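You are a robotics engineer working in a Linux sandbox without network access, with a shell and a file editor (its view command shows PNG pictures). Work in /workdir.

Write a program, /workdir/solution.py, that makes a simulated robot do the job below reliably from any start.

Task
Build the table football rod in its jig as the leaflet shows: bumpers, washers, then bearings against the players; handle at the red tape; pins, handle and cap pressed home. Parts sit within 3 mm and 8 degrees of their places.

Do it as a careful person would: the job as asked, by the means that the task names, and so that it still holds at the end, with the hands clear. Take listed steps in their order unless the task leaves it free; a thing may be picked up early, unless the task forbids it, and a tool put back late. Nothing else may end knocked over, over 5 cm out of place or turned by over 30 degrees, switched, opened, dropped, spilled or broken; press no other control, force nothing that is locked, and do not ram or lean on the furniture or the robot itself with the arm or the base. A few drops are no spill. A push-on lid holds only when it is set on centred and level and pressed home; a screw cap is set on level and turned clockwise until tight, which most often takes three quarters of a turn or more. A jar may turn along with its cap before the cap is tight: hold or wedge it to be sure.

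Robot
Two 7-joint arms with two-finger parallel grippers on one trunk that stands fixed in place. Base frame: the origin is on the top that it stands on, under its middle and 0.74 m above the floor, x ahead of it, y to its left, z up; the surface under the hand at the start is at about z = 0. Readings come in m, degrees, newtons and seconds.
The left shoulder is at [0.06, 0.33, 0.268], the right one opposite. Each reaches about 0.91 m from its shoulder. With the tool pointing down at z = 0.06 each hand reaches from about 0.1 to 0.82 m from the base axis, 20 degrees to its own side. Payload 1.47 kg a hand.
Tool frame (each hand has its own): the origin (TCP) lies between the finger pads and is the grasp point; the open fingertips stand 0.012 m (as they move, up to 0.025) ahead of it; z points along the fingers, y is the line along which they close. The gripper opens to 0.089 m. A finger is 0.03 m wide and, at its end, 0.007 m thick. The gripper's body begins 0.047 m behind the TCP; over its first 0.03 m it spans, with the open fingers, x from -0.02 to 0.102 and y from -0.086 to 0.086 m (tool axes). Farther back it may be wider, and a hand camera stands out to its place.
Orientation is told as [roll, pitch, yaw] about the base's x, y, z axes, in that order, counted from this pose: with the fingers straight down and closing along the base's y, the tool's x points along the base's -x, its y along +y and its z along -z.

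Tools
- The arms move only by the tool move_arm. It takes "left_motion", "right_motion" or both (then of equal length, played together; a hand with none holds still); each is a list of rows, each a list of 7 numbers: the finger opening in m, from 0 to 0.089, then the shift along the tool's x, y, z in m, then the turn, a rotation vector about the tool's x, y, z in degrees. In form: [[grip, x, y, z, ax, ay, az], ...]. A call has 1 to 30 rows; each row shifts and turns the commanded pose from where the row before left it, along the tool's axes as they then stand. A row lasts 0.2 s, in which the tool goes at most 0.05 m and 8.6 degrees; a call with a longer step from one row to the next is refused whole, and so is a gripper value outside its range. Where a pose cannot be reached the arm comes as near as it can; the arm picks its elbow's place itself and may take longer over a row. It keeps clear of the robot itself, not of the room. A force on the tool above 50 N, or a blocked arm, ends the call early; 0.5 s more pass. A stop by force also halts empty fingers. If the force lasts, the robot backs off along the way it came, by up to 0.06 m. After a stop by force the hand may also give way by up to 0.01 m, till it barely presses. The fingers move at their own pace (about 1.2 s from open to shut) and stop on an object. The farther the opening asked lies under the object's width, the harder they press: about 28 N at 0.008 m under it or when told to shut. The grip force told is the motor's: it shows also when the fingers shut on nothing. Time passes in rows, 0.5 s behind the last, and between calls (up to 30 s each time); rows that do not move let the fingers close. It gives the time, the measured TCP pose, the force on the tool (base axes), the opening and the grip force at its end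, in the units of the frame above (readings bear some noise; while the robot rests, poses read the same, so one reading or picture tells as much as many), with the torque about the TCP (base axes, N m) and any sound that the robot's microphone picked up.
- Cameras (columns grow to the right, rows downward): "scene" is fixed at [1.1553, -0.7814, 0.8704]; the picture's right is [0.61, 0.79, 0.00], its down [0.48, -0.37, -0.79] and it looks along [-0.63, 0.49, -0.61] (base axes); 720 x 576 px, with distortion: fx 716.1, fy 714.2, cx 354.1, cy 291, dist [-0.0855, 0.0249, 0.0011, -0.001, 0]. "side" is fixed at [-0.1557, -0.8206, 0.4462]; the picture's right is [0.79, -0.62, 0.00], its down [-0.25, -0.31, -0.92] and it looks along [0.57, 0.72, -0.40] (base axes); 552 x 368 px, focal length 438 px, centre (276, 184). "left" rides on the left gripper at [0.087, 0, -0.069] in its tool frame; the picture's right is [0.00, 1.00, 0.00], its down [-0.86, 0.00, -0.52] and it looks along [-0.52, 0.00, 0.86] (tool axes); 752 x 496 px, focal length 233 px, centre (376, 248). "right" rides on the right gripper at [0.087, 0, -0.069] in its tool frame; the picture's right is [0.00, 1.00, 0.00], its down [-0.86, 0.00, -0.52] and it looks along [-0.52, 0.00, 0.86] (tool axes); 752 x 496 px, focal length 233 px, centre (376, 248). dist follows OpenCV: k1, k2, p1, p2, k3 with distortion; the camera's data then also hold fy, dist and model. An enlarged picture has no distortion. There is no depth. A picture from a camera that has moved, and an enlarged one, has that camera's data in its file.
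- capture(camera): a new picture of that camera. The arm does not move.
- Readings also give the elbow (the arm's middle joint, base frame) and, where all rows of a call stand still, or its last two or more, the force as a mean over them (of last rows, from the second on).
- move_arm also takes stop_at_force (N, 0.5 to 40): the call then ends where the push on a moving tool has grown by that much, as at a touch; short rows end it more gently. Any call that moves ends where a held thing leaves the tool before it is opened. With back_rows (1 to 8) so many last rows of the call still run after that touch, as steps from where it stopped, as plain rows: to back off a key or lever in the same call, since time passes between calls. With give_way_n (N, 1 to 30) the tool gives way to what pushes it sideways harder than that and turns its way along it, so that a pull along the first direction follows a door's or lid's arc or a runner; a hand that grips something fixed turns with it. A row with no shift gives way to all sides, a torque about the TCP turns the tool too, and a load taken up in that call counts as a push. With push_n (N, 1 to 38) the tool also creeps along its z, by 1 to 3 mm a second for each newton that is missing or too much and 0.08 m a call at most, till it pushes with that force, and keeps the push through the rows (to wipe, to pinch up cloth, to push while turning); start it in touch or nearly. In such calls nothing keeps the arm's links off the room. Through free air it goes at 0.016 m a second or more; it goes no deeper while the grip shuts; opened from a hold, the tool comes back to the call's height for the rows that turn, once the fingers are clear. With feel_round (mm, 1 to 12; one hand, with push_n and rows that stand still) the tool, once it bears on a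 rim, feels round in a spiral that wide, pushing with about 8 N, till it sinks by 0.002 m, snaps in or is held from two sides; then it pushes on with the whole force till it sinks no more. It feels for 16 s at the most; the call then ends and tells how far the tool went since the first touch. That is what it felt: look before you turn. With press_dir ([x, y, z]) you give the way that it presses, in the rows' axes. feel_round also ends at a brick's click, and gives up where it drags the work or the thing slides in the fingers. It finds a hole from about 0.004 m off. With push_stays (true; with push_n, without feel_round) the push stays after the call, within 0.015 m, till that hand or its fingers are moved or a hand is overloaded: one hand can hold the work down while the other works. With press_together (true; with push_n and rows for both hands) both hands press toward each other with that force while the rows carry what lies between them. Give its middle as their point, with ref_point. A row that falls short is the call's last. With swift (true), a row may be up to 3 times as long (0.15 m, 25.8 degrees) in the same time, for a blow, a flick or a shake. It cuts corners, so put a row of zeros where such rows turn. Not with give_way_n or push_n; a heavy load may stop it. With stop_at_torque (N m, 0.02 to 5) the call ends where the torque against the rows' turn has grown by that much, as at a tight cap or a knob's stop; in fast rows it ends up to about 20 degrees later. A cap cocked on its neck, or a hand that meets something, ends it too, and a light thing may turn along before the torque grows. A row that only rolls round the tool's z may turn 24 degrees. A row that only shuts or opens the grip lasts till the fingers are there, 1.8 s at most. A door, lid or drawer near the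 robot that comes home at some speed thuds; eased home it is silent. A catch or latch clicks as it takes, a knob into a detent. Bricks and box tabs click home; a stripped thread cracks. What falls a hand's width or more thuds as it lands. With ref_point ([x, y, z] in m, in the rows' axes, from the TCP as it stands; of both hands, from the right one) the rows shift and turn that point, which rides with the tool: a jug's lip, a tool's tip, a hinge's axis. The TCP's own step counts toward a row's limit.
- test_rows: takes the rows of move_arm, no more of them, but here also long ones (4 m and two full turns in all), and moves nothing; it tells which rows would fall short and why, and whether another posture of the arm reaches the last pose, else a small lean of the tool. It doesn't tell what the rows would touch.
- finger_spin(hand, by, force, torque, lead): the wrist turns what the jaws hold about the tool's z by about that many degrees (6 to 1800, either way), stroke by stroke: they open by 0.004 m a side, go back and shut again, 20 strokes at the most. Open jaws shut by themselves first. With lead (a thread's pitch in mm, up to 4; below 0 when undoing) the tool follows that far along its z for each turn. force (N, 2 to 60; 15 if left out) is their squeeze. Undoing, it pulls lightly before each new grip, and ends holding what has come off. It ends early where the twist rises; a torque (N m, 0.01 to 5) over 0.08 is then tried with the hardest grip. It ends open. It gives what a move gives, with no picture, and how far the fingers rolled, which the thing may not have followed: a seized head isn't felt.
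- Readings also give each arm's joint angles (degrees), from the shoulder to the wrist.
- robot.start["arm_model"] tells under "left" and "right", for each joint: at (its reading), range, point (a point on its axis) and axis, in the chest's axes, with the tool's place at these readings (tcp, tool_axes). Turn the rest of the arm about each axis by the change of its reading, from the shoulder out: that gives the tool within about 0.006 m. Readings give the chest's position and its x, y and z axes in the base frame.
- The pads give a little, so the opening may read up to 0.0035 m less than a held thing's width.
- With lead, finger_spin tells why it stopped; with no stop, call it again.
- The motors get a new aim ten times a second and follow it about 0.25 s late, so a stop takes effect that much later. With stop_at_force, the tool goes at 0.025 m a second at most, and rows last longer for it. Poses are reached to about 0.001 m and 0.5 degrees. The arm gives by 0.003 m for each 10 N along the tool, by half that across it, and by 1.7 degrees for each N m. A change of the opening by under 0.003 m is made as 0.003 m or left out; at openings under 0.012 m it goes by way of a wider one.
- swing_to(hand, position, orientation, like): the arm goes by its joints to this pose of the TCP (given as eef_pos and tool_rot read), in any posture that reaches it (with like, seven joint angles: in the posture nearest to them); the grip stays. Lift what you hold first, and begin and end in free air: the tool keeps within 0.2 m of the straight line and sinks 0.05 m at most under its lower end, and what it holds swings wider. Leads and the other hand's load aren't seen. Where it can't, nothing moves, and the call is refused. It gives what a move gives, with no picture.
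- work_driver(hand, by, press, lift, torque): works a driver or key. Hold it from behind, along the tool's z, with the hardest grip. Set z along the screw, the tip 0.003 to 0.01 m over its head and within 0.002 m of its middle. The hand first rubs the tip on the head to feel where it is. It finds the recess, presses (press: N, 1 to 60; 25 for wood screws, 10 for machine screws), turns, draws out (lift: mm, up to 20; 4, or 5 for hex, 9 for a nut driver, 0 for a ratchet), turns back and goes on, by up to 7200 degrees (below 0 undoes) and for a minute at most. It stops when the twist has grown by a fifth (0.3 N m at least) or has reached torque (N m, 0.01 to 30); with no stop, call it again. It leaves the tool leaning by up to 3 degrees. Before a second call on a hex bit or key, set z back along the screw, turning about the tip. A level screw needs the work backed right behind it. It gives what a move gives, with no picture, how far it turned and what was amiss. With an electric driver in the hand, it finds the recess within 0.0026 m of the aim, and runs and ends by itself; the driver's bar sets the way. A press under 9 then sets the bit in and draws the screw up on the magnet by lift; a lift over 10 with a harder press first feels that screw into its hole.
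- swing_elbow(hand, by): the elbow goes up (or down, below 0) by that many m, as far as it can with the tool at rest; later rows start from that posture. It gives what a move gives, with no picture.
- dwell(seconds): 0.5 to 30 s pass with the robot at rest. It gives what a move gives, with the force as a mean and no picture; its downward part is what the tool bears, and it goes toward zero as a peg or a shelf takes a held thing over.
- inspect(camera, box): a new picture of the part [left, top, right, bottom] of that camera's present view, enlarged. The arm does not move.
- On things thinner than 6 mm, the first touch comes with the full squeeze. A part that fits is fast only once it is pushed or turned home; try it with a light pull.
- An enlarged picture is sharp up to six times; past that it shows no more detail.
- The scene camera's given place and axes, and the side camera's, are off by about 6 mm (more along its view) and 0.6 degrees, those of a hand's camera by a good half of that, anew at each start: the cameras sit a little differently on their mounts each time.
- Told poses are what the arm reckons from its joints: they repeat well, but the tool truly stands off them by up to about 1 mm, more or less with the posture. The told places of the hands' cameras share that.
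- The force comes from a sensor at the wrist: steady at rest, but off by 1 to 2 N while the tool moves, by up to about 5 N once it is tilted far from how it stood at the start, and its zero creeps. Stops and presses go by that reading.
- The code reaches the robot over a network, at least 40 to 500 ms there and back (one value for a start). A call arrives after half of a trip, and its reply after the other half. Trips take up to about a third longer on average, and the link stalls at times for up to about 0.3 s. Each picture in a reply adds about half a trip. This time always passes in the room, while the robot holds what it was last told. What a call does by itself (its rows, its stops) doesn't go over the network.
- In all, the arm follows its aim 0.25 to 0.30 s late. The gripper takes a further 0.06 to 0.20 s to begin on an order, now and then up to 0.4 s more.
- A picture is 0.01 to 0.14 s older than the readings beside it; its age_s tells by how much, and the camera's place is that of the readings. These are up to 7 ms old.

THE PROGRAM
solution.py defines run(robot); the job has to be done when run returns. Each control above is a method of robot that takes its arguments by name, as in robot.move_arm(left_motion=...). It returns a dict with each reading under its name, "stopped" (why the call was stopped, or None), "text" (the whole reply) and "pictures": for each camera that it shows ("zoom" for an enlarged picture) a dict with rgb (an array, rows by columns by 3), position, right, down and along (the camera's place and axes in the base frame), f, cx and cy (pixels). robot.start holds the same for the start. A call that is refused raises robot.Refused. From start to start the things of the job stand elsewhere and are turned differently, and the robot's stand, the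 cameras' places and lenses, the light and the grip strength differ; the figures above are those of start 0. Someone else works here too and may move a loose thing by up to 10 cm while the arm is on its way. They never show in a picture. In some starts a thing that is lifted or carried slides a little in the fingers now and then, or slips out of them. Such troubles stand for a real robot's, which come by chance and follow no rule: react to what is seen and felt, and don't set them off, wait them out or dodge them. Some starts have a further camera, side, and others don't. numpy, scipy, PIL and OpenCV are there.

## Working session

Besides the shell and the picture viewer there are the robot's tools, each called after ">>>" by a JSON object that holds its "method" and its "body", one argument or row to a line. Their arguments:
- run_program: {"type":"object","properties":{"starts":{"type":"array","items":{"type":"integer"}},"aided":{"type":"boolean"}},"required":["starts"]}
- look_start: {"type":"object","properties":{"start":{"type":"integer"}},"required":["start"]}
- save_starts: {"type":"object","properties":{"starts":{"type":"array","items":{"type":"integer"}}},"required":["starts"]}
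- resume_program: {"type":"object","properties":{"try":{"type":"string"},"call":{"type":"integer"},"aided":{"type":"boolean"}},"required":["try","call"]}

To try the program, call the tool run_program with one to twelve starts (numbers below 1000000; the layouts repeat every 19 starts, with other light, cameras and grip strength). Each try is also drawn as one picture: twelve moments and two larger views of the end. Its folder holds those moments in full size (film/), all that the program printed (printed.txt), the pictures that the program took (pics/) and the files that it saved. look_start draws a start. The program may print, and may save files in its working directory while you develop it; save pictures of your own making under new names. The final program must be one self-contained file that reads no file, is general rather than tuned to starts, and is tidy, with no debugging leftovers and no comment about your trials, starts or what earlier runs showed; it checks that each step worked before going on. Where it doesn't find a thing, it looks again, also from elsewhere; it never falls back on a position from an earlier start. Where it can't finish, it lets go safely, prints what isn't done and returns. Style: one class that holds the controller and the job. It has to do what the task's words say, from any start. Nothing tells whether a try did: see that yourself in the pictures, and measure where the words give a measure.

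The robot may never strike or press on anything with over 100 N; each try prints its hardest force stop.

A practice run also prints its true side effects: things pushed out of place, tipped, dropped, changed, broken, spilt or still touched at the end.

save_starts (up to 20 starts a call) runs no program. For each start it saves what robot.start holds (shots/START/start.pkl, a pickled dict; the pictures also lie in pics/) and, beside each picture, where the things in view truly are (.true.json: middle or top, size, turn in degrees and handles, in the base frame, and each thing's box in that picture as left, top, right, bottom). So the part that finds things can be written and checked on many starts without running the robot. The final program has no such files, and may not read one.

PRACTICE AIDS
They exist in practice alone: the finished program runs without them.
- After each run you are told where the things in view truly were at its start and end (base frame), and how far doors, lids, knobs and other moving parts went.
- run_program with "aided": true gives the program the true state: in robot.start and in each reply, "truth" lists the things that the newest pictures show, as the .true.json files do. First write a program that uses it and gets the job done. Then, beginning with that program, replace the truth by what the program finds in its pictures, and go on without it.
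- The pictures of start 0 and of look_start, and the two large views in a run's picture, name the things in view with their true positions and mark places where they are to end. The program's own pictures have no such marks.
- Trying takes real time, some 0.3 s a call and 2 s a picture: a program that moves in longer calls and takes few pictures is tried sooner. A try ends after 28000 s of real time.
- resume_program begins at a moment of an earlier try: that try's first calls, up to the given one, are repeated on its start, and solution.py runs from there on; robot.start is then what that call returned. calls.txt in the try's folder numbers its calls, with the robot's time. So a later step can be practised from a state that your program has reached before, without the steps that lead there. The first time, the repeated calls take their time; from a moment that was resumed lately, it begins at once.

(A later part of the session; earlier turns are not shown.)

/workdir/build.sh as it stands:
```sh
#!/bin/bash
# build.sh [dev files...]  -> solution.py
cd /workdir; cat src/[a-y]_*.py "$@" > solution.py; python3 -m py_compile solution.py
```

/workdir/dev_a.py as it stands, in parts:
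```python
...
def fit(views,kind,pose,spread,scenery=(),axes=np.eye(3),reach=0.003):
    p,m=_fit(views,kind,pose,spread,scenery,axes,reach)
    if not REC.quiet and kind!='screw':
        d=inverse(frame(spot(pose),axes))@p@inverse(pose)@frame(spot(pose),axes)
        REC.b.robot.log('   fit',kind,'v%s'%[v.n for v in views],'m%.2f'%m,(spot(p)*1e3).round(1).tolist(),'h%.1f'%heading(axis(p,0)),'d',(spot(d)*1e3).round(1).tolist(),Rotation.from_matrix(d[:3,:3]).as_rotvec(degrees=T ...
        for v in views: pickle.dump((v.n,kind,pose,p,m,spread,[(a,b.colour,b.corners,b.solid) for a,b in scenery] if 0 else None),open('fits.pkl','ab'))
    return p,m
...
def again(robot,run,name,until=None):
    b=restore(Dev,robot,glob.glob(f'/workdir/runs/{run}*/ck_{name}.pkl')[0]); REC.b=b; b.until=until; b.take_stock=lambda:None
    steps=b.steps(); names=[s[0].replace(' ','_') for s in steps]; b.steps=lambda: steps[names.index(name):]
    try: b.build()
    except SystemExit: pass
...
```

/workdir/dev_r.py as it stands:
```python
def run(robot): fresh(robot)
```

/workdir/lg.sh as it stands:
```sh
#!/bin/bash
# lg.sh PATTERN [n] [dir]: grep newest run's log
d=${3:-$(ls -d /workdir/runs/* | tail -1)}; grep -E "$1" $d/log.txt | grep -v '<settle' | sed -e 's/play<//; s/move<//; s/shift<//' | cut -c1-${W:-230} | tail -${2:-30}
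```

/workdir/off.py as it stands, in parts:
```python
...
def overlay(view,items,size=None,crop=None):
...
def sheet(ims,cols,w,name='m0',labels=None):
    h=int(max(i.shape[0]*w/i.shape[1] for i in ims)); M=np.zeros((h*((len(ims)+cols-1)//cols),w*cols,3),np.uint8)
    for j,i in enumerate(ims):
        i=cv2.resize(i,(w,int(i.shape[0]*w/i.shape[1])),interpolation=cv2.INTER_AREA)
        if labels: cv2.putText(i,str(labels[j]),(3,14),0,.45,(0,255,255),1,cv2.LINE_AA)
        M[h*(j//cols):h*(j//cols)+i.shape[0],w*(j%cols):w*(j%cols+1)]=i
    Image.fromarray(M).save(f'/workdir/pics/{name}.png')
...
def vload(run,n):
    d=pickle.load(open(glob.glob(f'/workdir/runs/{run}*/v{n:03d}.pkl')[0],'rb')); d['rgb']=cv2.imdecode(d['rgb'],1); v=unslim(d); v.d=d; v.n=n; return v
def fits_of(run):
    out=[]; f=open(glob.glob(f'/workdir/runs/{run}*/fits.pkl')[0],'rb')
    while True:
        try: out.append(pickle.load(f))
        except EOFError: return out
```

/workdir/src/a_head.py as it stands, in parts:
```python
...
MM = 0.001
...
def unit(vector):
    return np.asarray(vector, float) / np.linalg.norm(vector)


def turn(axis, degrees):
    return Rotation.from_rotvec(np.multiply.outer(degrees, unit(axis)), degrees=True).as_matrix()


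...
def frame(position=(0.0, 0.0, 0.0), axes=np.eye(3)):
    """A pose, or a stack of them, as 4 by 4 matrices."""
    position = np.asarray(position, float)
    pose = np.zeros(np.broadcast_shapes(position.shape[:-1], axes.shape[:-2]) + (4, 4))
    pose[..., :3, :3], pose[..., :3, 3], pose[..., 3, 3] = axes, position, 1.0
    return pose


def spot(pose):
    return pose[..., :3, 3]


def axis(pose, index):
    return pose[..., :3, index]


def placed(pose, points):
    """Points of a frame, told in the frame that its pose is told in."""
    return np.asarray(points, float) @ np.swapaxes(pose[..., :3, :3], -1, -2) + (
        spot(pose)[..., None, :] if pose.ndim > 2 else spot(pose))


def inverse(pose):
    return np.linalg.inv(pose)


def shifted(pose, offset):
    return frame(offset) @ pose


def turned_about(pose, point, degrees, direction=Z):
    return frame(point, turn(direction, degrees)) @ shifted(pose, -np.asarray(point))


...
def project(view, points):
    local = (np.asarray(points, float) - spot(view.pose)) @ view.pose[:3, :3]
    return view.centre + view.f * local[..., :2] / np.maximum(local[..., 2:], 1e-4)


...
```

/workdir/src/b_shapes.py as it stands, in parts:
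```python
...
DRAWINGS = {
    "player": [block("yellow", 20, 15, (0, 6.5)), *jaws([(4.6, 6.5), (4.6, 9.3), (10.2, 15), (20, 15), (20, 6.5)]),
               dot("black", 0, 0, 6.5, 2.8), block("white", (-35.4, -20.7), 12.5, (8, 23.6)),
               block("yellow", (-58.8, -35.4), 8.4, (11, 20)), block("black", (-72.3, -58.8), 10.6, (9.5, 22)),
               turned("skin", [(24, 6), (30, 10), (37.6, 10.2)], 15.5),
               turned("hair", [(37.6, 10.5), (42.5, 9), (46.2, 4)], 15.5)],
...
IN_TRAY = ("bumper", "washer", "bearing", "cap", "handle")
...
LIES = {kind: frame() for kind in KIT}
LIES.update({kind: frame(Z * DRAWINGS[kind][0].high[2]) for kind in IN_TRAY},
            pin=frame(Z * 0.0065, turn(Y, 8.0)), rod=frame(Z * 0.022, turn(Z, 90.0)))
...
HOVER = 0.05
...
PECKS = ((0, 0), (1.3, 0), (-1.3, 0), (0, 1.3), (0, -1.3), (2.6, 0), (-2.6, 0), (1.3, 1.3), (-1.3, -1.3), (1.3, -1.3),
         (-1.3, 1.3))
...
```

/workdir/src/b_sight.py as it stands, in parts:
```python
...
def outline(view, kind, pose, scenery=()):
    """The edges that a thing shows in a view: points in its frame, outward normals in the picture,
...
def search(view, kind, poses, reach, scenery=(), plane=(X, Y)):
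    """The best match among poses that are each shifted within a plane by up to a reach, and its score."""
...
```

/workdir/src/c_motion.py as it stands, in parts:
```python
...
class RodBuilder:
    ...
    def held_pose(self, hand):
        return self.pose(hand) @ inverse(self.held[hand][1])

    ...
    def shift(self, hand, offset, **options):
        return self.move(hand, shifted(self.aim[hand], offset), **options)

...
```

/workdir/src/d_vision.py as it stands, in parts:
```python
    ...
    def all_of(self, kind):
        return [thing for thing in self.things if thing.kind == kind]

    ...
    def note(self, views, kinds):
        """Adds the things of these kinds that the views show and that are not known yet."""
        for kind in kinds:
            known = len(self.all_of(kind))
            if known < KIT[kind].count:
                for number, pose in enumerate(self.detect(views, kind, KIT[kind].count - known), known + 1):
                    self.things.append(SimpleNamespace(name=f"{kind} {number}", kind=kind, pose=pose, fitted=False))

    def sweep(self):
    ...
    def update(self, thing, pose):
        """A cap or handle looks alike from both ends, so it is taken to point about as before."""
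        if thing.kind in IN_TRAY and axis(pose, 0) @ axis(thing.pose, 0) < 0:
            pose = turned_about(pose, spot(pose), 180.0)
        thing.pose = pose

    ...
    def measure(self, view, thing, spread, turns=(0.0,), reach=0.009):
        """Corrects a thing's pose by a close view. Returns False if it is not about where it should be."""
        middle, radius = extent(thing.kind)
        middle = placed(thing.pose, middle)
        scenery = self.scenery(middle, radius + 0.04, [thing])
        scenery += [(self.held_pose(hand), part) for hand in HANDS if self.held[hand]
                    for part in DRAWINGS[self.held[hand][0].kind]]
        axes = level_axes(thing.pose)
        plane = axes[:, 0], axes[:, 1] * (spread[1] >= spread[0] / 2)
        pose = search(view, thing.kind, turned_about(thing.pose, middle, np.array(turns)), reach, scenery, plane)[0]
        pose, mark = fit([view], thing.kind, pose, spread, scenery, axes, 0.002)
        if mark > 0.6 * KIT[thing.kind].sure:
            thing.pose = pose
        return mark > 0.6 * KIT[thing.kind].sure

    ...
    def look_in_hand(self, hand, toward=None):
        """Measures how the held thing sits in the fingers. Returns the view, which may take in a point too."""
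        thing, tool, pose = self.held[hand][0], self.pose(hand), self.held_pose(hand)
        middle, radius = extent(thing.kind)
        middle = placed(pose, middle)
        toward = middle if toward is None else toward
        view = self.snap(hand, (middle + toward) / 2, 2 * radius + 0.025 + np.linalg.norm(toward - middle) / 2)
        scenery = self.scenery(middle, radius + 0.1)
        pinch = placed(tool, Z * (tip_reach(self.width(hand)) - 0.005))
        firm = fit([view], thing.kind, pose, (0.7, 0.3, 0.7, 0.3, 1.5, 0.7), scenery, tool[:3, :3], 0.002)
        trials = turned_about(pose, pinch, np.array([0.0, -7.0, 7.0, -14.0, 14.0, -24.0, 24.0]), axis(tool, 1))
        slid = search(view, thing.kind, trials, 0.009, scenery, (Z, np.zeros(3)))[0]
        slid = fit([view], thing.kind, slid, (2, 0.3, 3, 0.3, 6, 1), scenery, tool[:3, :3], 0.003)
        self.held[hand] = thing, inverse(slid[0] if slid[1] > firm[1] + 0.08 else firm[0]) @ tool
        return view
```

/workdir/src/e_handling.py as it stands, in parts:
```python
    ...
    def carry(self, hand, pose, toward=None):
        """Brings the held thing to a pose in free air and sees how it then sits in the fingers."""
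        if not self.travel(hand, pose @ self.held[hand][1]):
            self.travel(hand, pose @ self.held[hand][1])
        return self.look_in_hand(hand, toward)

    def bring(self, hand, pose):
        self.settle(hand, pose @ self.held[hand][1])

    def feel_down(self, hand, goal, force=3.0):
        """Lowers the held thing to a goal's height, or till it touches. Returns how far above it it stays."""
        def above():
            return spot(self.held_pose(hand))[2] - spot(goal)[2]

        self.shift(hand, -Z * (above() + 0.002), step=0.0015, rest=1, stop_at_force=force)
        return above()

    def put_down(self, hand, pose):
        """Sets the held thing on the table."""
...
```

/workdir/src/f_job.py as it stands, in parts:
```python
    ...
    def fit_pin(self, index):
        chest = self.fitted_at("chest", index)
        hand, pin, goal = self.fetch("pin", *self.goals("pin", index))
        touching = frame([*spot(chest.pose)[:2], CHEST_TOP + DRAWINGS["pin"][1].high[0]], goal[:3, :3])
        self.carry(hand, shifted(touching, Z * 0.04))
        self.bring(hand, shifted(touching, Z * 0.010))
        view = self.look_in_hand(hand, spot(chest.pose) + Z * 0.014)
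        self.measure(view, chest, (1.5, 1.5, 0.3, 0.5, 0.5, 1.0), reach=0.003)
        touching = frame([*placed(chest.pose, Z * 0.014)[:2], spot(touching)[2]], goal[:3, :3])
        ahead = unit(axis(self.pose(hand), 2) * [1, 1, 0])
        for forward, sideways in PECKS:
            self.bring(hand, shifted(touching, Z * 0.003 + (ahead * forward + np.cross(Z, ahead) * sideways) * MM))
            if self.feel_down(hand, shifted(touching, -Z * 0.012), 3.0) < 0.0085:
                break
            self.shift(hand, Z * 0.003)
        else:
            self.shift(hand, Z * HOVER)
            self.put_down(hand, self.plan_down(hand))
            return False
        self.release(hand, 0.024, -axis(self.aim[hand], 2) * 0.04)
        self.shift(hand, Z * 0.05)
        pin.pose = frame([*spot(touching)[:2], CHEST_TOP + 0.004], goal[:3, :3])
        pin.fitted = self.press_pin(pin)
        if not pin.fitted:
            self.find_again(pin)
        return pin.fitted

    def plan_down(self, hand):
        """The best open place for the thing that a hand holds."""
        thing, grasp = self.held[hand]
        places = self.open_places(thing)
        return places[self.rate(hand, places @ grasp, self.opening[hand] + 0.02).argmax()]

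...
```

View /workdir/pics/m0.png

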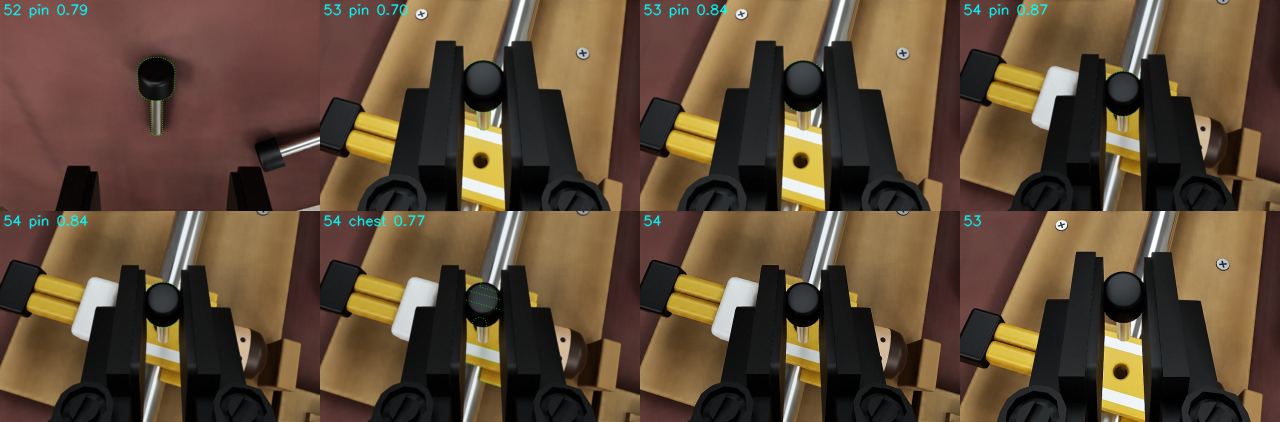

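```bash
cd /workdir && python3 - <<'E'
from off import *
F=fits_of('020'); ims=[]
for n in (52,53,54):
    v=vload('020',n)
    for f in [f for f in F if f[0]==n and f[1]=='pin'][:(2 if n==53 else 1)]:
        ims.append(overlay(v,[('pin',f[3])],crop=1.5))
        print(n,(inverse(v.d['tool'])@f[3])[:3,[0,3]].T.round(4), v.size, v.f)
sheet(ims,4,320)
E
```

```text
52 [[-0.9198  0.0025  0.3923]
 [ 0.0142 -0.0016  0.0694]] [752. 496.] 1142.9
53 [[-0.9174  0.0009  0.398 ]
 [ 0.001   0.0001  0.0225]] [752. 496.] 1059.0
53 [[-0.8108  0.      0.5854]
 [ 0.0048  0.0001  0.0184]] [752. 496.] 1059.0
54 [[-0.8125  0.0001  0.5829]
 [ 0.0049 -0.      0.0185]] [752. 496.] 923.5
```

View /workdir/pics/m0.png

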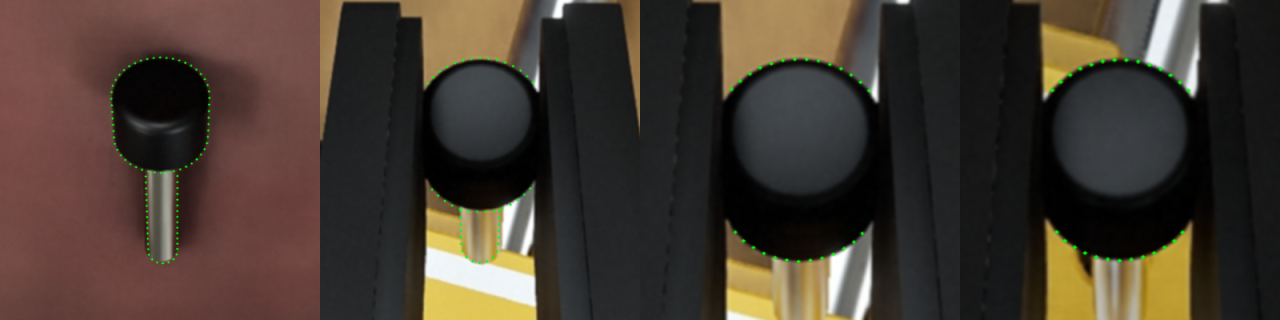

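```bash
cd /workdir && python3 - <<'E'
import re
def sub(path,a,b,n=1):
    s=open(path).read(); assert a in s,(path,a); open(path,'w').write(s.replace(a,b,n))
sub('src/d_vision.py','''        self.held[hand] = thing, inverse(slid[0] if slid[1] > firm[1] + 0.08 else firm[0]) @ tool
''','''        shown = [mark * len(outline(view, thing.kind, pose, scenery).points) for pose, mark in (firm, slid)]
        self.held[hand] = thing, inverse(slid[0] if slid[1] > firm[1] + 0.08 and shown[1] > shown[0] else firm[0]) @ tool
''')
sub('src/d_vision.py','''        pose = search(view, thing.kind, turned_about(thing.pose, middle, np.array(turns)), reach, scenery, plane)[0]
        pose, mark = fit([view], thing.kind, pose, spread, scenery, axes, 0.002)
''','''        found = search(view, thing.kind, turned_about(thing.pose, middle, np.array(turns)), reach, scenery, plane)[0]
        pose, mark = max((fit([view], thing.kind, pose, spread, scenery, axes, 0.002) for pose in (thing.pose, found)),
                         key=lambda result: result[1])
''')
sub('src/d_vision.py','''                    self.things.append(SimpleNamespace(name=f"{kind} {number}", kind=kind, pose=pose, fitted=False))
''','''                    self.things.append(SimpleNamespace(name=f"{kind} {number}", kind=kind, pose=LIES[kind], fitted=False))
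                    self.update(self.things[-1], pose)
''')
sub('src/b_shapes.py','''LIES.update({kind: frame(Z * DRAWINGS[kind][0].high[2]) for kind in IN_TRAY},''','''LIES.update({kind: frame(Z * DRAWINGS[kind][0].high[2], turn(Z, -90.0 if kind == "cap" else 90.0)) for kind in IN_TRAY},''')
sub('dev_a.py','''    steps=b.steps(); names=''','''    if run=='020':
        for k in ('cap','handle'):
            t=b.all_of(k)[0]; p=t.pose; t.pose=LIES[k]; b.update(t,p)
    steps=b.steps(); names=''')
E
cat > ed.py <<'E'
def sub(path,a,b,n=1):
    path='/workdir/'+path; s=open(path).read(); assert a in s,(path,a); open(path,'w').write(s.replace(a,b,n))
def between(path,a,b,new):
    path='/workdir/'+path; s=open(path).read(); i=s.index(a); j=s.index(b,i+1) if b else len(s); open(path,'w').write(s[:i]+new+s[j:])
E
echo "def run(robot): again(robot,'020','pin_1',until='pin 2')" > dev_r.py; ./build.sh dev.py dev_a.py dev_r.py
```

```text
(no output)
```

>>> {"method": "resume_program", "body": {
  "try": "020_start0",
  "call": 380
}}

```text
start 0: the program ran to its end; ended at 638 s after 46 calls; force stops 0; side effects: none; picture: runs/021_start0/film.png
truly, at the start (base frame, m): football player middle [0.297, 0.191, 0.013], turned -80.0 degrees; player chest middle [0.409, -0.06, 0.007], turned 160.0 degrees; football player middle [0.39, 0.269, 0.013], turned -92.0 degrees; player chest middle [0.125, 0.084, 0.007], turned 155.0 degrees; football player middle [0.366, 0.362, 0.013], turned -84.0 degrees; player chest middle [0.454, -0.184, 0.007], turned 79.0 degrees; player rod middle [0.188, -0.07, 0.022], turned 90.0 degrees; rod bumper middle [0.405, -0.27, 0.019], turned 90.0 degrees; rod bumper middle [0.473, -0.27, 0.019], turned 90.0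 degrees; rod washer middle [0.405, -0.318, 0.021], turned 90.0 degrees; rod washer middle [0.473, -0.318, 0.021], turned 90.0 degrees; rod bearing middle [0.405, -0.366, 0.025], turned -126.0 degrees; rod bearing middle [0.473, -0.366, 0.025], turned -126.0 degrees; end cap middle [0.473, -0.439, 0.017], turned -90.0 degrees; push pin middle [0.572, -0.318, 0.004], turned 173.0 degrees; push pin middle [0.611, -0.364, 0.004], turned 61.0 degrees
truly, at the end (base frame, m): football player middle [0.296, -0.07, 0.043], turned -90.0 degrees; player chest middle [0.31, -0.07, 0.053], turned -90.0 degrees; football player middle [0.297, -0.239, 0.043], turned -90.0 degrees; player chest middle [0.309, 0.1, 0.053], turned 90.0 degrees; football player middle [0.295, 0.1, 0.043], turned -90.0 degrees; player chest middle [0.31, -0.239, 0.053], turned -91.0 degrees; player rod middle [0.31, -0.069, 0.046], turned 0.0 degrees; rod bumper middle [0.405, -0.27, 0.019], turned 90.0 degrees; rod bumper middle [0.473, -0.27, 0.019], turned 90.0 degrees; rod washer middle [0.405, -0.318, 0.021], turned 90.0 degrees; rod washer middle [0.473, -0.318, 0.021], turned 90.0 degrees; rod bearing middle [0.405, -0.366, 0.025], turned -126.0 degrees; rod bearing middle [0.473, -0.366, 0.025], turned -126.0 degrees; end cap middle [0.473, -0.439, 0.017], turned -90.0 degrees; push pin middle [0.572, -0.318, 0.004], turned 173.0 degrees; push pin middle [0.311, -0.239, 0.05], turned -76.0 degrees
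```

```bash
cd /workdir && ./lg.sh '.' 34; cat runs/021_start0/printed.txt
```

```text
389 584s pick<fetch {'stop_at_force': 6.0} R p[601.4, -381.8, 45.5] r[-0.1, -15.1, 61.4] F[0.4, 0.3, 0.3] w31.9/0   
391 587s pick<fetch {'stop_at_force': 5.0} R p[601.0, -381.2, 27.4] r[-0.1, -15.1, 61.4] F[0.3, 0.5, 0.3] w31.9/0   
399 596s set_grip<pick<fetch<fit_pin  R p[601.2, -381.4, 27.7] r[-0.1, -15.1, 61.4] F[0.1, 0.7, 0.0] w11.5/25   
400 597s pick<fetch  R p[601.0, -381.4, 39.5] r[-0.1, -15.1, 61.4] F[-0.2, 0.8, 0.3] w11.5/24   
401 598s pick<fetch  R p[601.0, -381.0, 77.7] r[-0.1, -15.1, 61.4] F[0.1, 0.7, -0.3] w11.5/24   
402 602s swing<travel<carry<fit_pin<logged  R p[435.2, -337.8, 120.0] r[-34.4, -14.4, 177.2] F[0.3, 0.4, -0.4] w11.5/24 q[-18, 7, 0, 130, 32, 70, -29]  
403 605s swing<travel<carry<fit_pin<logged  R p[315.3, -259.9, 141.0] r[-0.4, 67.0, -75.4] F[0.3, 0.4, -0.2] w11.5/25 q[-22, 3, -3, 147, 45, 88, -157]  
404 inspect right enlarge<enlarge<snap<look_in_hand<carry
   pic 53
   fit pin v[53] m0.64 [309.8, -238.7, 133.4] h110.4 d [1.1, 0.1, 1.2] [-0.0, 0.4, -0.1]
   fit pin v[53] m0.79 [310.8, -242.8, 143.5] h105.3 d [1.0, 0.0, -3.3] [0.0, -0.1, 0.0]
412 inspect right enlarge<enlarge<snap<look_in_hand<fit_pin
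   pic 54
   fit pin v[54] m0.60 [310.8, -239.1, 102.8] h104.9 d [0.3, 0.1, 0.5] [0.0, 0.5, 0.1]
   fit pin v[54] m0.71 [311.4, -241.4, 108.2] h104.3 d [-0.5, 0.2, -1.7] [-0.0, -1.5, -0.0]
   fit chest v[54] m0.65 [309.1, -238.4, 46.1] h-0.4 d [-1.2, 1.3, 0.0] [-0.0, 0.0, -0.5]
   fit chest v[54] m0.65 [309.1, -238.4, 46.1] h-0.4 d [-1.2, 1.3, 0.0] [-0.0, 0.0, -0.5]
414 616s feel_down<fit_pin {'stop_at_force': 3.0} R p[314.4, -259.9, 89.8] r[-0.2, 66.0, -75.2] F[0.1, 0.3, -0.5] w11.5/24  STOP stopped in row 12 (right hand): the force on the tool changed by as much as was asked; the commanded 
415 617s set_grip<release<fit_pin<logged  R p[314.4, -259.9, 89.9] r[-0.2, 66.0, -75.2] F[0.2, 0.3, -0.2] w23.5/0   
416 618s release<fit_pin  R p[318.2, -272.9, 95.6] r[-0.2, 66.0, -75.2] F[0.0, 0.2, 0.0] w23.5/0   
417 619s release<fit_pin  R p[323.7, -295.5, 106.4] r[-0.2, 66.0, -75.3] F[0.3, 0.5, 0.1] w23.5/0   
418 620s fit_pin<logged  R p[323.7, -295.1, 156.1] r[-0.2, 65.9, -75.3] F[0.1, 0.6, -0.1] w23.5/0   
419 622s set_grip<press_pin<fit_pin<logged  R p[323.7, -295.1, 156.1] r[-0.2, 66.0, -75.2] F[0.3, 0.6, -0.2] w0.0/23   
420 624s swing<travel<press_pin<fit_pin<logged  R p[309.1, -238.3, 142.4] r[-0.1, 0.1, 0.3] F[-0.2, 0.9, 0.0] w0.0/23 q[20, -36, 0, 163, 0, 53, -160]  
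422 628s press_pin<fit_pin {'stop_at_force': 4.0} R p[309.6, -238.5, 110.1] r[0.0, 0.1, 0.1] F[0.3, 0.7, 0.3] w0.0/23  STOP stopped in row 11 (right hand): the force on the tool changed by as much as was asked; the commanded pose 
423 635s press_pin<fit_pin {'stop_at_force': 34.0} R p[311.6, -237.9, 92.7] r[0.0, 0.2, 0.1] F[-1.1, -0.3, 2.9] w0.0/22  STOP stopped in row 30 (right hand): the force on the tool changed by as much as was asked; the commanded pos
424 636s press_pin<fit_pin  R p[312.0, -237.8, 142.1] r[0.1, 0.1, 0.1] F[0.1, 0.6, 0.3] w0.0/23   
425 638s set_grip<press_pin<fit_pin<logged  R p[312.0, -237.8, 142.2] r[0.0, 0.1, 0.1] F[0.1, 0.7, 0.4] w40.1/0   
426 inspect right enlarge<enlarge<snap<look_at<press_pin
   pic 55
   fit pin v[55] m0.90 [310.0, -238.6, 64.0] h-75.0 d [0.5, 0.9, -0.0] [0.0, 0.0, -0.0]
   fit pin v[55] m0.91 [310.4, -238.6, 63.4] h-75.0 d [0.6, -0.2, -0.6] [0.0, 0.0, -0.0]
STEP pin 1 True
CHECKPOINT ck_pin_2 426
```

```bash
cd /workdir && python3 - <<'E'
from ed import *
between('src/f_job.py','''        self.carry(hand, shifted(touching, Z * 0.04))''','''        else:
            self.shift(hand, Z * HOVER)
            self.put_down(hand, self.plan_down(hand))
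            return False''','''        view = self.carry(hand, shifted(touching, Z * 0.04), spot(chest.pose) + Z * 0.014)
        self.measure(view, chest, (1.5, 1.5, 0.3, 0.5, 0.5, 1.0), reach=0.003)
        touching = frame([*placed(chest.pose, Z * 0.014)[:2], spot(touching)[2]], goal[:3, :3])
        ahead = unit(axis(self.pose(hand), 2) * [1, 1, 0])
        for forward, sideways in PECKS:
            self.bring(hand, shifted(touching, Z * 0.006 + (ahead * forward + np.cross(Z, ahead) * sideways) * MM))
            if self.feel_down(hand, shifted(touching, -Z * 0.012), 3.0) < 0.005:
                break
            self.shift(hand, Z * (spot(touching)[2] + 0.006 - spot(self.held_pose(hand))[2]))
''')
sub('src/d_vision.py','(0.7, 0.3, 0.7, 0.3, 1.5, 0.7)','(1.2, 0.3, 1.2, 0.3, 1.5, 0.7)')
E
echo "def run(robot): again(robot,'021','pin_2',until='washer at the handle end')" > dev_r.py; ./build.sh dev.py dev_a.py dev_r.py; grep CHECKP runs/021*/log.txt; tail -3 runs/021_start0/calls.txt
```

```text
CHECKPOINT ck_pin_1 380
CHECKPOINT ck_pin_2 426
424 635.9 s move_arm
425 637.6 s move_arm
426 637.7 s inspect
```

>>> {"method": "resume_program", "body": {
  "try": "021_start0",
  "call": 426
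}}

```text
start 0: the program ran to its end; ended at 1020 s after 263 calls; force stops 2, the hardest at 50 N; side effects: none; picture: runs/022_start0/film.png
truly, at the start (base frame, m): football player middle [0.297, 0.191, 0.013], turned -80.0 degrees; player chest middle [0.409, -0.06, 0.007], turned 160.0 degrees; football player middle [0.39, 0.269, 0.013], turned -92.0 degrees; player chest middle [0.125, 0.084, 0.007], turned 155.0 degrees; football player middle [0.366, 0.362, 0.013], turned -84.0 degrees; player chest middle [0.454, -0.184, 0.007], turned 79.0 degrees; player rod middle [0.188, -0.07, 0.022], turned 90.0 degrees; rod bumper middle [0.405, -0.27, 0.019], turned 90.0 degrees; rod bumper middle [0.473, -0.27, 0.019], turned 90.0 degrees; rod washer middle [0.405, -0.318, 0.021], turned 90.0 degrees; rod washer middle [0.473, -0.318, 0.021], turned 90.0 degrees; rod bearing middle [0.405, -0.366, 0.025], turned -126.0 degrees; rod bearing middle [0.473, -0.366, 0.025], turned -126.0 degrees; end cap middle [0.473, -0.439, 0.017], turned -90.0 degrees; push pin middle [0.572, -0.318, 0.004], turned 173.0 degrees; push pin middle [0.611, -0.364, 0.004], turned 61.0 degrees
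truly, at the end (base frame, m): football player middle [0.297, -0.07, 0.043], turned -90.0 degrees; player chest middle [0.311, -0.07, 0.053], turned -90.0 degrees; football player middle [0.297, -0.24, 0.043], turned -90.0 degrees; player chest middle [0.311, 0.094, 0.053], turned 90.0 degrees; football player middle [0.297, 0.1, 0.043], turned -90.0 degrees; player chest middle [0.31, -0.239, 0.053], turned -91.0 degrees; player rod middle [0.311, -0.07, 0.046], turned 0.0 degrees; rod bumper middle [0.405, -0.27, 0.019], turned 90.0 degrees; rod bumper middle [0.473, -0.27, 0.019], turned 90.0 degrees; rod washer middle [0.405, -0.318, 0.021], turned 90.0 degrees; rod washer middle [0.473, -0.318, 0.021], turned 90.0 degrees; rod bearing middle [0.405, -0.366, 0.025], turned -126.0 degrees; rod bearing middle [0.473, -0.366, 0.025], turned -126.0 degrees; end cap middle [0.473, -0.439, 0.017], turned -90.0 degrees; push pin middle [0.314, 0.09, 0.071], turned -29.0 degrees; push pin middle [0.311, -0.24, 0.05], turned -76.0 degrees
pin 3 again
Stopped: the pin was not found again. Not done: pin 3, bumper at the handle end, bumper at the cap end, washer at the handle end, washer at the cap end, bearing at the handle end, bearing at the cap end, cap, handle
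```

```bash
cd /workdir && W=190 ./lg.sh 'PLAN|fit |STEP|feel_down|press_pin|STOP|DETECT|carry' 70
```

```text
462 702s press_pin<fit_pin {'stop_at_force': 34.0} R p[311.0, -67.9, 93.2] r[0.1, 0.1, 0.1] F[1.1, 1.5, 1.3] w0.0/22  STOP stopped in row 3 (right hand): the force on the tool passed its lim
463 703s press_pin<fit_pin  R p[311.2, -67.8, 142.5] r[0.1, 0.1, 0.1] F[0.3, 0.5, 0.2] w0.0/23   stops so far: 1, the hardest at 50 N
464 704s set_grip<press_pin<fit_pin<logged  R p[311.2, -67.8, 142.4] r[0.1, 0.1, 0.1] F[0.2, 0.5, 0.2] w40.1/0   stops so far: 1, the hardest at 50 N
465 inspect right enlarge<enlarge<snap<look_at<press_pin
   fit pin v[58] m0.91 [310.6, -68.9, 63.8] h-45.0 d [0.1, 0.8, -0.2] [-0.0, -0.0, -0.0]
   fit pin v[58] m0.91 [310.6, -68.9, 63.8] h-45.0 d [0.1, 0.8, -0.2] [-0.0, -0.0, -0.0]
STEP pin 2 True
  PLAN pin 2 right via [152.   7.   7.] 0.68 w8 dem0.39
   fit pin v[59] m0.49 [584.7, -320.2, 6.5] h169.2 d [-0.4, 0.8, 0.0] [-0.0, -0.0, -3.3]
   fit pin v[59] m0.53 [584.8, -320.4, 6.5] h172.9 d [1.0, -0.5, 0.0] [-0.0, 0.0, 0.4]
480 731s swing<travel<carry<put_down<fetch  R p[583.6, -329.5, 183.5] r[0.0, 0.1, 83.0] F[0.1, 1.1, 0.0] w8.4/28 q[2, 13, -2, 109, 0, 59, 97]  stops so far: 1, the hardest at 50 N
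481 733s swing<travel<carry<put_down<fetch  R p[408.8, -69.6, 197.5] r[0.0, 0.0, 101.3] F[0.0, 0.8, 0.6] w8.4/28 q[36, -4, 0, 127, 0, 57, 115]  stops so far: 1, the hardest at 50 N
482 735s swing<travel<carry<put_down<fetch  R p[157.1, -1.3, 184.4] r[-0.2, 0.2, 120.1] F[0.9, 0.4, 0.4] w8.4/28 q[73, -22, 0, 146, 0, 56, 134]  stops so far: 1, the hardest at 50 N
483 736s swing<travel<carry<put_down<fetch  R p[157.9, -1.3, 84.1] r[0.0, -0.1, 120.0] F[0.2, 0.6, 0.3] w8.4/28 q[71, -9, 2, 154, 1, 35, 133]  stops so far: 1, the hardest at 50 N
484 inspect right enlarge<enlarge<snap<look_in_hand<carry
   fit pin v[60] m0.61 [153.3, 7.2, 56.1] h-150.3 d [-0.4, -0.2, 0.5] [-0.0, -0.2, 0.3]
   fit pin v[60] m0.68 [152.2, 9.3, 53.6] h-151.3 d [-1.1, -0.2, 2.3] [0.1, 2.1, -0.3]
492 747s feel_down<put_down {'stop_at_force': 2.0} R p[157.2, -0.5, 33.9] r[0.0, -0.1, 120.0] F[0.2, 0.7, 0.6] w8.4/28  STOP stopped in row 11 (right hand): the force on the tool changed by 
  PLAN pin 2 right direct 1.20 w12 dem0.00
   fit pin v[61] m0.82 [153.2, 8.5, 6.5] h-150.3 d [-1.4, -0.8, 0.0] [0.0, -0.0, -0.3]
   fit pin v[61] m0.81 [153.2, 8.6, 6.5] h-150.4 d [0.1, -0.8, -0.0] [0.0, 0.0, -0.4]
511 772s swing<travel<carry<fit_pin<logged  R p[185.8, 23.9, 120.8] r[-40.4, 2.1, -106.4] F[0.2, 0.6, 0.0] w12.0/24 q[54, 3, -4, 137, 43, 64, -51]  stops so far: 1, the hardest at 50 N
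512 775s swing<travel<carry<fit_pin<logged  R p[320.5, 83.5, 139.1] r[0.0, 74.2, -60.2] F[0.2, 0.4, 0.4] w12.0/25 q[32, 20, -1, 129, 83, 76, -148]  stops so far: 1, the hardest at 50 N
513 inspect right enlarge<enlarge<snap<look_in_hand<carry
   fit pin v[62] m0.43 [310.7, 100.8, 133.2] h148.7 d [-0.3, -0.1, -0.1] [0.0, 0.0, 0.1]
   fit pin v[62] m0.52 [311.3, 99.7, 134.9] h121.0 d [-0.7, -0.1, -1.3] [0.0, -2.0, 0.3]
   fit chest v[62] m0.55 [311.3, 100.5, 46.1] h0.0 d [1.2, -0.2, 0.0] [-0.0, 0.0, -0.1]
   fit chest v[62] m0.54 [311.7, 100.5, 46.1] h-0.0 d [0.0, -0.2, 0.0] [-0.0, -0.0, -0.1]
515 779s feel_down<fit_pin {'stop_at_force': 3.0} R p[321.2, 83.8, 97.5] r[-0.4, 74.1, -60.6] F[0.4, 0.4, 0.2] w12.0/25  STOP stopped in row 7 (right hand): the force on the tool changed by 
519 784s feel_down<fit_pin {'stop_at_force': 3.0} R p[320.6, 84.6, 98.4] r[-0.4, 74.1, -60.6] F[0.8, 0.1, 0.3] w12.0/24  STOP stopped in row 7 (right hand): the force on the tool changed by 
525 790s feel_down<fit_pin {'stop_at_force': 3.0} R p[321.7, 82.3, 97.7] r[-0.4, 74.1, -60.6] F[0.7, 0.2, 0.0] w12.0/24  STOP stopped in row 7 (right hand): the force on the tool changed by 
531 797s feel_down<fit_pin {'stop_at_force': 3.0} R p[320.1, 83.0, 97.6] r[-0.4, 74.1, -60.5] F[0.7, 0.4, 0.0] w12.0/25  STOP stopped in row 7 (right hand): the force on the tool changed by 
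535 802s feel_down<fit_pin {'stop_at_force': 3.0} R p[322.0, 84.1, 98.1] r[-0.4, 74.1, -60.5] F[0.4, 0.5, 0.4] w12.0/24  STOP stopped in row 7 (right hand): the force on the tool changed by 
540 807s feel_down<fit_pin {'stop_at_force': 3.0} R p[319.9, 86.0, 98.9] r[-0.3, 74.1, -60.5] F[0.7, 0.5, 0.9] w12.0/25  STOP stopped in row 7 (right hand): the force on the tool changed by 
543 811s feel_down<fit_pin {'stop_at_force': 3.0} R p[322.4, 81.4, 98.1] r[-0.4, 74.1, -60.6] F[0.7, 0.2, 0.3] w12.0/24  STOP stopped in row 7 (right hand): the force on the tool changed by 
546 815s feel_down<fit_pin {'stop_at_force': 3.0} R p[319.9, 83.7, 97.9] r[-0.4, 74.1, -60.6] F[0.3, 0.4, 0.7] w12.0/25  STOP stopped in row 7 (right hand): the force on the tool changed by 
549 819s feel_down<fit_pin {'stop_at_force': 3.0} R p[323.2, 83.6, 99.0] r[-0.3, 74.1, -60.5] F[0.5, 0.1, 1.1] w12.0/24  STOP stopped in row 7 (right hand): the force on the tool changed by 
553 824s feel_down<fit_pin {'stop_at_force': 3.0} R p[321.5, 85.1, 98.0] r[-0.4, 74.1, -60.6] F[0.2, 0.6, 0.4] w12.0/24  STOP stopped in row 7 (right hand): the force on the tool changed by 
561 832s feel_down<fit_pin {'stop_at_force': 3.0} R p[321.2, 81.8, 99.0] r[-0.3, 74.1, -60.5] F[0.5, 0.3, 0.6] w12.0/24  STOP stopped in row 6 (right hand): the force on the tool changed by 
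564 838s swing<travel<carry<put_down<fit_pin  R p[188.4, 5.6, 120.3] r[-30.6, -20.2, -146.7] F[0.5, 0.7, 0.6] w12.0/24 q[42, -4, 9, 144, 44, 58, -7]  stops so far: 1, the hardest at 50 N
565 842s swing<travel<carry<put_down<fit_pin  R p[148.7, -14.9, 76.9] r[-0.2, -8.1, 120.1] F[0.6, 0.6, -0.1] w12.0/24 q[71, -14, 2, 162, 14, 27, 121]  stops so far: 1, the hardest at 50 N
566 inspect right enlarge<enlarge<snap<look_in_hand<carry
   fit pin v[63] m0.81 [146.6, -10.9, 56.8] h120.0 d [-1.3, 0.0, -0.2] [-0.0, 0.3, -0.0]
   fit pin v[63] m0.81 [146.3, -10.3, 56.4] h120.0 d [-1.7, 0.1, 1.9] [-0.0, 0.3, -0.1]
569 847s feel_down<put_down {'stop_at_force': 2.0} R p[149.6, -16.2, 26.8] r[0.0, -8.5, 120.1] F[0.3, 0.5, 1.0] w12.0/24  STOP stopped in row 10 (right hand): the force on the tool changed b
STEP pin 3 False
  PLAN pin 2 right direct 1.20 w12 dem0.00
   fit pin v[64] m0.73 [147.7, -11.1, 6.5] h120.8 d [0.9, -1.1, 0.0] [-0.0, 0.0, 0.8]
   fit pin v[64] m0.73 [147.6, -11.1, 6.5] h120.9 d [-0.6, -1.1, 0.0] [-0.0, 0.0, 0.9]
585 869s swing<travel<carry<fit_pin<logged  R p[185.0, 9.1, 120.1] r[-31.9, -20.2, -145.8] F[0.5, 0.3, 0.5] w11.5/24 q[52, -4, -1, 144, 44, 58, -8]  stops so far: 1, the hardest at 50 N
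586 873s swing<travel<carry<fit_pin<logged  R p[322.0, 83.1, 138.5] r[-0.3, 73.8, -60.2] F[0.2, 0.1, -0.1] w11.5/24 q[30, 20, 1, 129, 82, 75, -148]  stops so far: 1, the hardest at 50 N
587 inspect right enlarge<enlarge<snap<look_in_hand<carry
   fit pin v[65] m0.46 [311.4, 101.4, 133.1] h-105.8 d [0.6, -0.1, 0.8] [0.0, 0.1, 0.1]
   fit pin v[65] m0.53 [312.6, 99.4, 137.0] h120.8 d [-0.8, -0.1, -1.2] [0.0, -1.9, 0.1]
   fit chest v[65] m0.55 [311.3, 102.3, 46.1] h-0.2 d [-0.0, 1.8, 0.0] [-0.1, 0.0, -0.2]
   fit chest v[65] m0.55 [311.3, 102.4, 46.1] h-0.2 d [-0.0, 0.4, 0.0] [-0.0, 0.0, -0.2]
589 877s feel_down<fit_pin {'stop_at_force': 3.0} R p[322.5, 84.0, 89.6] r[-0.5, 73.7, -60.3] F[0.6, -0.1, 0.4] w11.5/25  STOP stopped in row 12 (right hand): the force on the tool changed b
594 884s swing<travel<park<handiest<press_pin  R p[418.0, -313.9, 206.1] r[-35.9, 23.0, -148.7] F[0.7, 0.4, 0.2] w23.5/0 q[-21, -9, 1, 136, 39, 77, -77]  stops so far: 1, the hardest at 50 N
595 886s swing<travel<park<handiest<press_pin  R p[179.8, -599.7, 270.2] r[-0.2, -0.1, 120.0] F[0.1, 0.6, 0.6] w23.5/0 q[-66, -36, 0, 142, 0, 74, -6]  stops so far: 1, the hardest at 50 N
596 889s set_grip<press_pin<fit_pin<logged  L p[179.8, 600.6, 270.1] r[0.1, -0.1, -120.0] F[-0.5, -0.2, 0.0] w0.0/22   stops so far: 1, the hardest at 50 N
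597 890s swing<travel<press_pin<fit_pin<logged  L p[335.5, 489.5, 228.5] r[0.1, -0.2, 174.8] F[-0.6, 0.2, 0.0] w0.0/22 q[-29, -30, -1, 145, 0, 66, -35]  stops so far: 1, the hardest at 50 N
598 892s swing<travel<press_pin<fit_pin<logged  L p[390.6, 294.3, 185.0] r[0.1, -0.1, 109.9] F[-0.5, -0.1, 0.1] w0.0/23 q[7, -24, 0, 148, 0, 57, -64]  stops so far: 1, the hardest at 50 N
599 894s swing<travel<press_pin<fit_pin<logged  L p[310.9, 102.6, 141.5] r[0.2, -0.1, 44.7] F[-1.4, 0.0, -0.1] w0.0/23 q[42, -18, 1, 151, 0, 48, -93]  stops so far: 1, the hardest at 50 N
601 898s press_pin<fit_pin {'stop_at_force': 4.0} L p[311.6, 102.4, 111.0] r[0.1, 0.0, 44.9] F[-0.6, -0.5, -0.5] w0.0/22  STOP stopped in row 10 (left hand): the force on the tool changed by
602 902s press_pin<fit_pin {'stop_at_force': 34.0} L p[315.4, 98.8, 105.7] r[-1.1, 0.2, 44.8] F[-2.1, 1.2, 4.8] w0.0/0  STOP stopped in row 21 (left hand): the force on the tool passed its l
603 904s press_pin<fit_pin  L p[314.8, 99.1, 153.8] r[-1.0, 0.1, 44.8] F[-1.0, -0.1, -0.2] w0.0/0   stops so far: 2, the hardest at 50 N
604 905s set_grip<press_pin<fit_pin<logged  L p[314.8, 99.1, 153.7] r[-1.0, 0.1, 44.8] F[-1.0, 0.1, -0.1] w40.1/0   stops so far: 2, the hardest at 50 N
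  DETECT pin []
  DETECT pin []
  DETECT pin []
```

```bash
cd /workdir && python3 - <<'E'
from off import *
F=fits_of('022'); ims=[];L=[]
for n in (57,62,65):
    v=vload('022',n)
    for k in ('pin','chest'):
        f=[f for f in F if f[0]==n and f[1]==k][0]
        ims.append(overlay(v,[(k,f[3])],crop=2.2 if k=='pin' else 1.0)); L.append('%d %s %.2f'%(n,k,f[4]))
for n in (66,70):
    v=vload('022',n); c=project(v,np.array([.31,.1,.06])).astype(int); im=v.d['rgb'][max(0,c[1]-60):c[1]+60,max(0,c[0]-60):c[0]+60]; 
    if im.size: ims.append(cv2.resize(im,(400,400),interpolation=cv2.INTER_CUBIC)); L.append(n)
sheet(ims,4,320,labels=L)
E
grep -E '^(45[0-9]|46[0-2]|600|601|602) ' runs/022*/log.txt | cut -c1-150
```

```text
450 677s play<move<settle<bring<fit_pin  R p[324.7, -84.1, 100.8] r[-0.3, 82.5, -45.3] F[0.3, 0.4, -0.1] w11.5/24   
451 678s play<move<shift<settle<bring  R p[324.5, -84.6, 100.9] r[-0.4, 82.5, -45.4] F[0.4, 0.4, 0.1] w11.5/24   
452 682s play<move<shift<feel_down<fit_pin {'stop_at_force': 3.0} R p[324.7, -84.8, 83.0] r[-0.5, 82.5, -45.5] F[-0.1, 0.4, -0.3] w11.5/24  STOP stopp
453 683s play<set_grip<release<fit_pin<logged  R p[324.7, -84.8, 83.0] r[-0.5, 82.5, -45.5] F[0.0, 0.3, -0.1] w23.5/0   
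454 684s play<move<shift<release<fit_pin  R p[335.8, -95.0, 85.3] r[-0.3, 82.5, -45.3] F[-0.2, 0.3, 0.1] w23.5/0   
455 685s play<move<shift<release<fit_pin  R p[352.4, -112.8, 88.6] r[-0.7, 82.5, -45.7] F[0.3, 0.5, 0.1] w23.5/0   
456 686s play<move<shift<fit_pin<logged  R p[351.8, -113.2, 138.9] r[-1.0, 82.4, -46.0] F[0.0, 0.3, -0.1] w23.5/0   
457 688s play<set_grip<press_pin<fit_pin<logged  R p[352.1, -113.1, 138.9] r[-0.5, 82.5, -45.6] F[0.3, 0.2, 0.1] w0.0/23   
458 690s swing<travel<press_pin<fit_pin<logged  R p[309.6, -69.7, 141.9] r[0.0, 0.1, 0.1] F[0.4, 1.0, 0.2] w0.0/22 q[46, -14, 0, 147, 0, 47, -134]  
459 691s play<move<settle<press_pin<fit_pin  R p[309.8, -69.4, 126.6] r[0.0, 0.2, 0.1] F[-0.1, 1.0, 0.5] w0.0/23   
460 694s play<move<shift<press_pin<fit_pin {'stop_at_force': 4.0} R p[309.9, -69.5, 110.4] r[0.0, 0.1, 0.1] F[0.1, 0.7, 0.8] w0.0/23  STOP stopped in 
461 700s play<move<shift<press_pin<fit_pin {'stop_at_force': 34.0} R p[311.2, -67.9, 92.3] r[0.2, 0.1, 0.1] F[-7.8, -6.7, 28.3] w0.0/22   heard: snap
462 702s play<move<shift<press_pin<fit_pin {'stop_at_force': 34.0} R p[311.0, -67.9, 93.2] r[0.1, 0.1, 0.1] F[1.1, 1.5, 1.3] w0.0/22  STOP stopped in 
600 895s play<move<settle<press_pin<fit_pin  L p[311.3, 102.9, 126.5] r[0.2, 0.0, 44.9] F[-1.0, 0.0, 0.4] w0.0/23   stops so far: 1, the hardest at 50
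601 898s play<move<shift<press_pin<fit_pin {'stop_at_force': 4.0} L p[311.6, 102.4, 111.0] r[0.1, 0.0, 44.9] F[-0.6, -0.5, -0.5] w0.0/22  STOP stopped
602 902s play<move<shift<press_pin<fit_pin {'stop_at_force': 34.0} L p[315.4, 98.8, 105.7] r[-1.1, 0.2, 44.8] F[-2.1, 1.2, 4.8] w0.0/0  STOP stopped i
```

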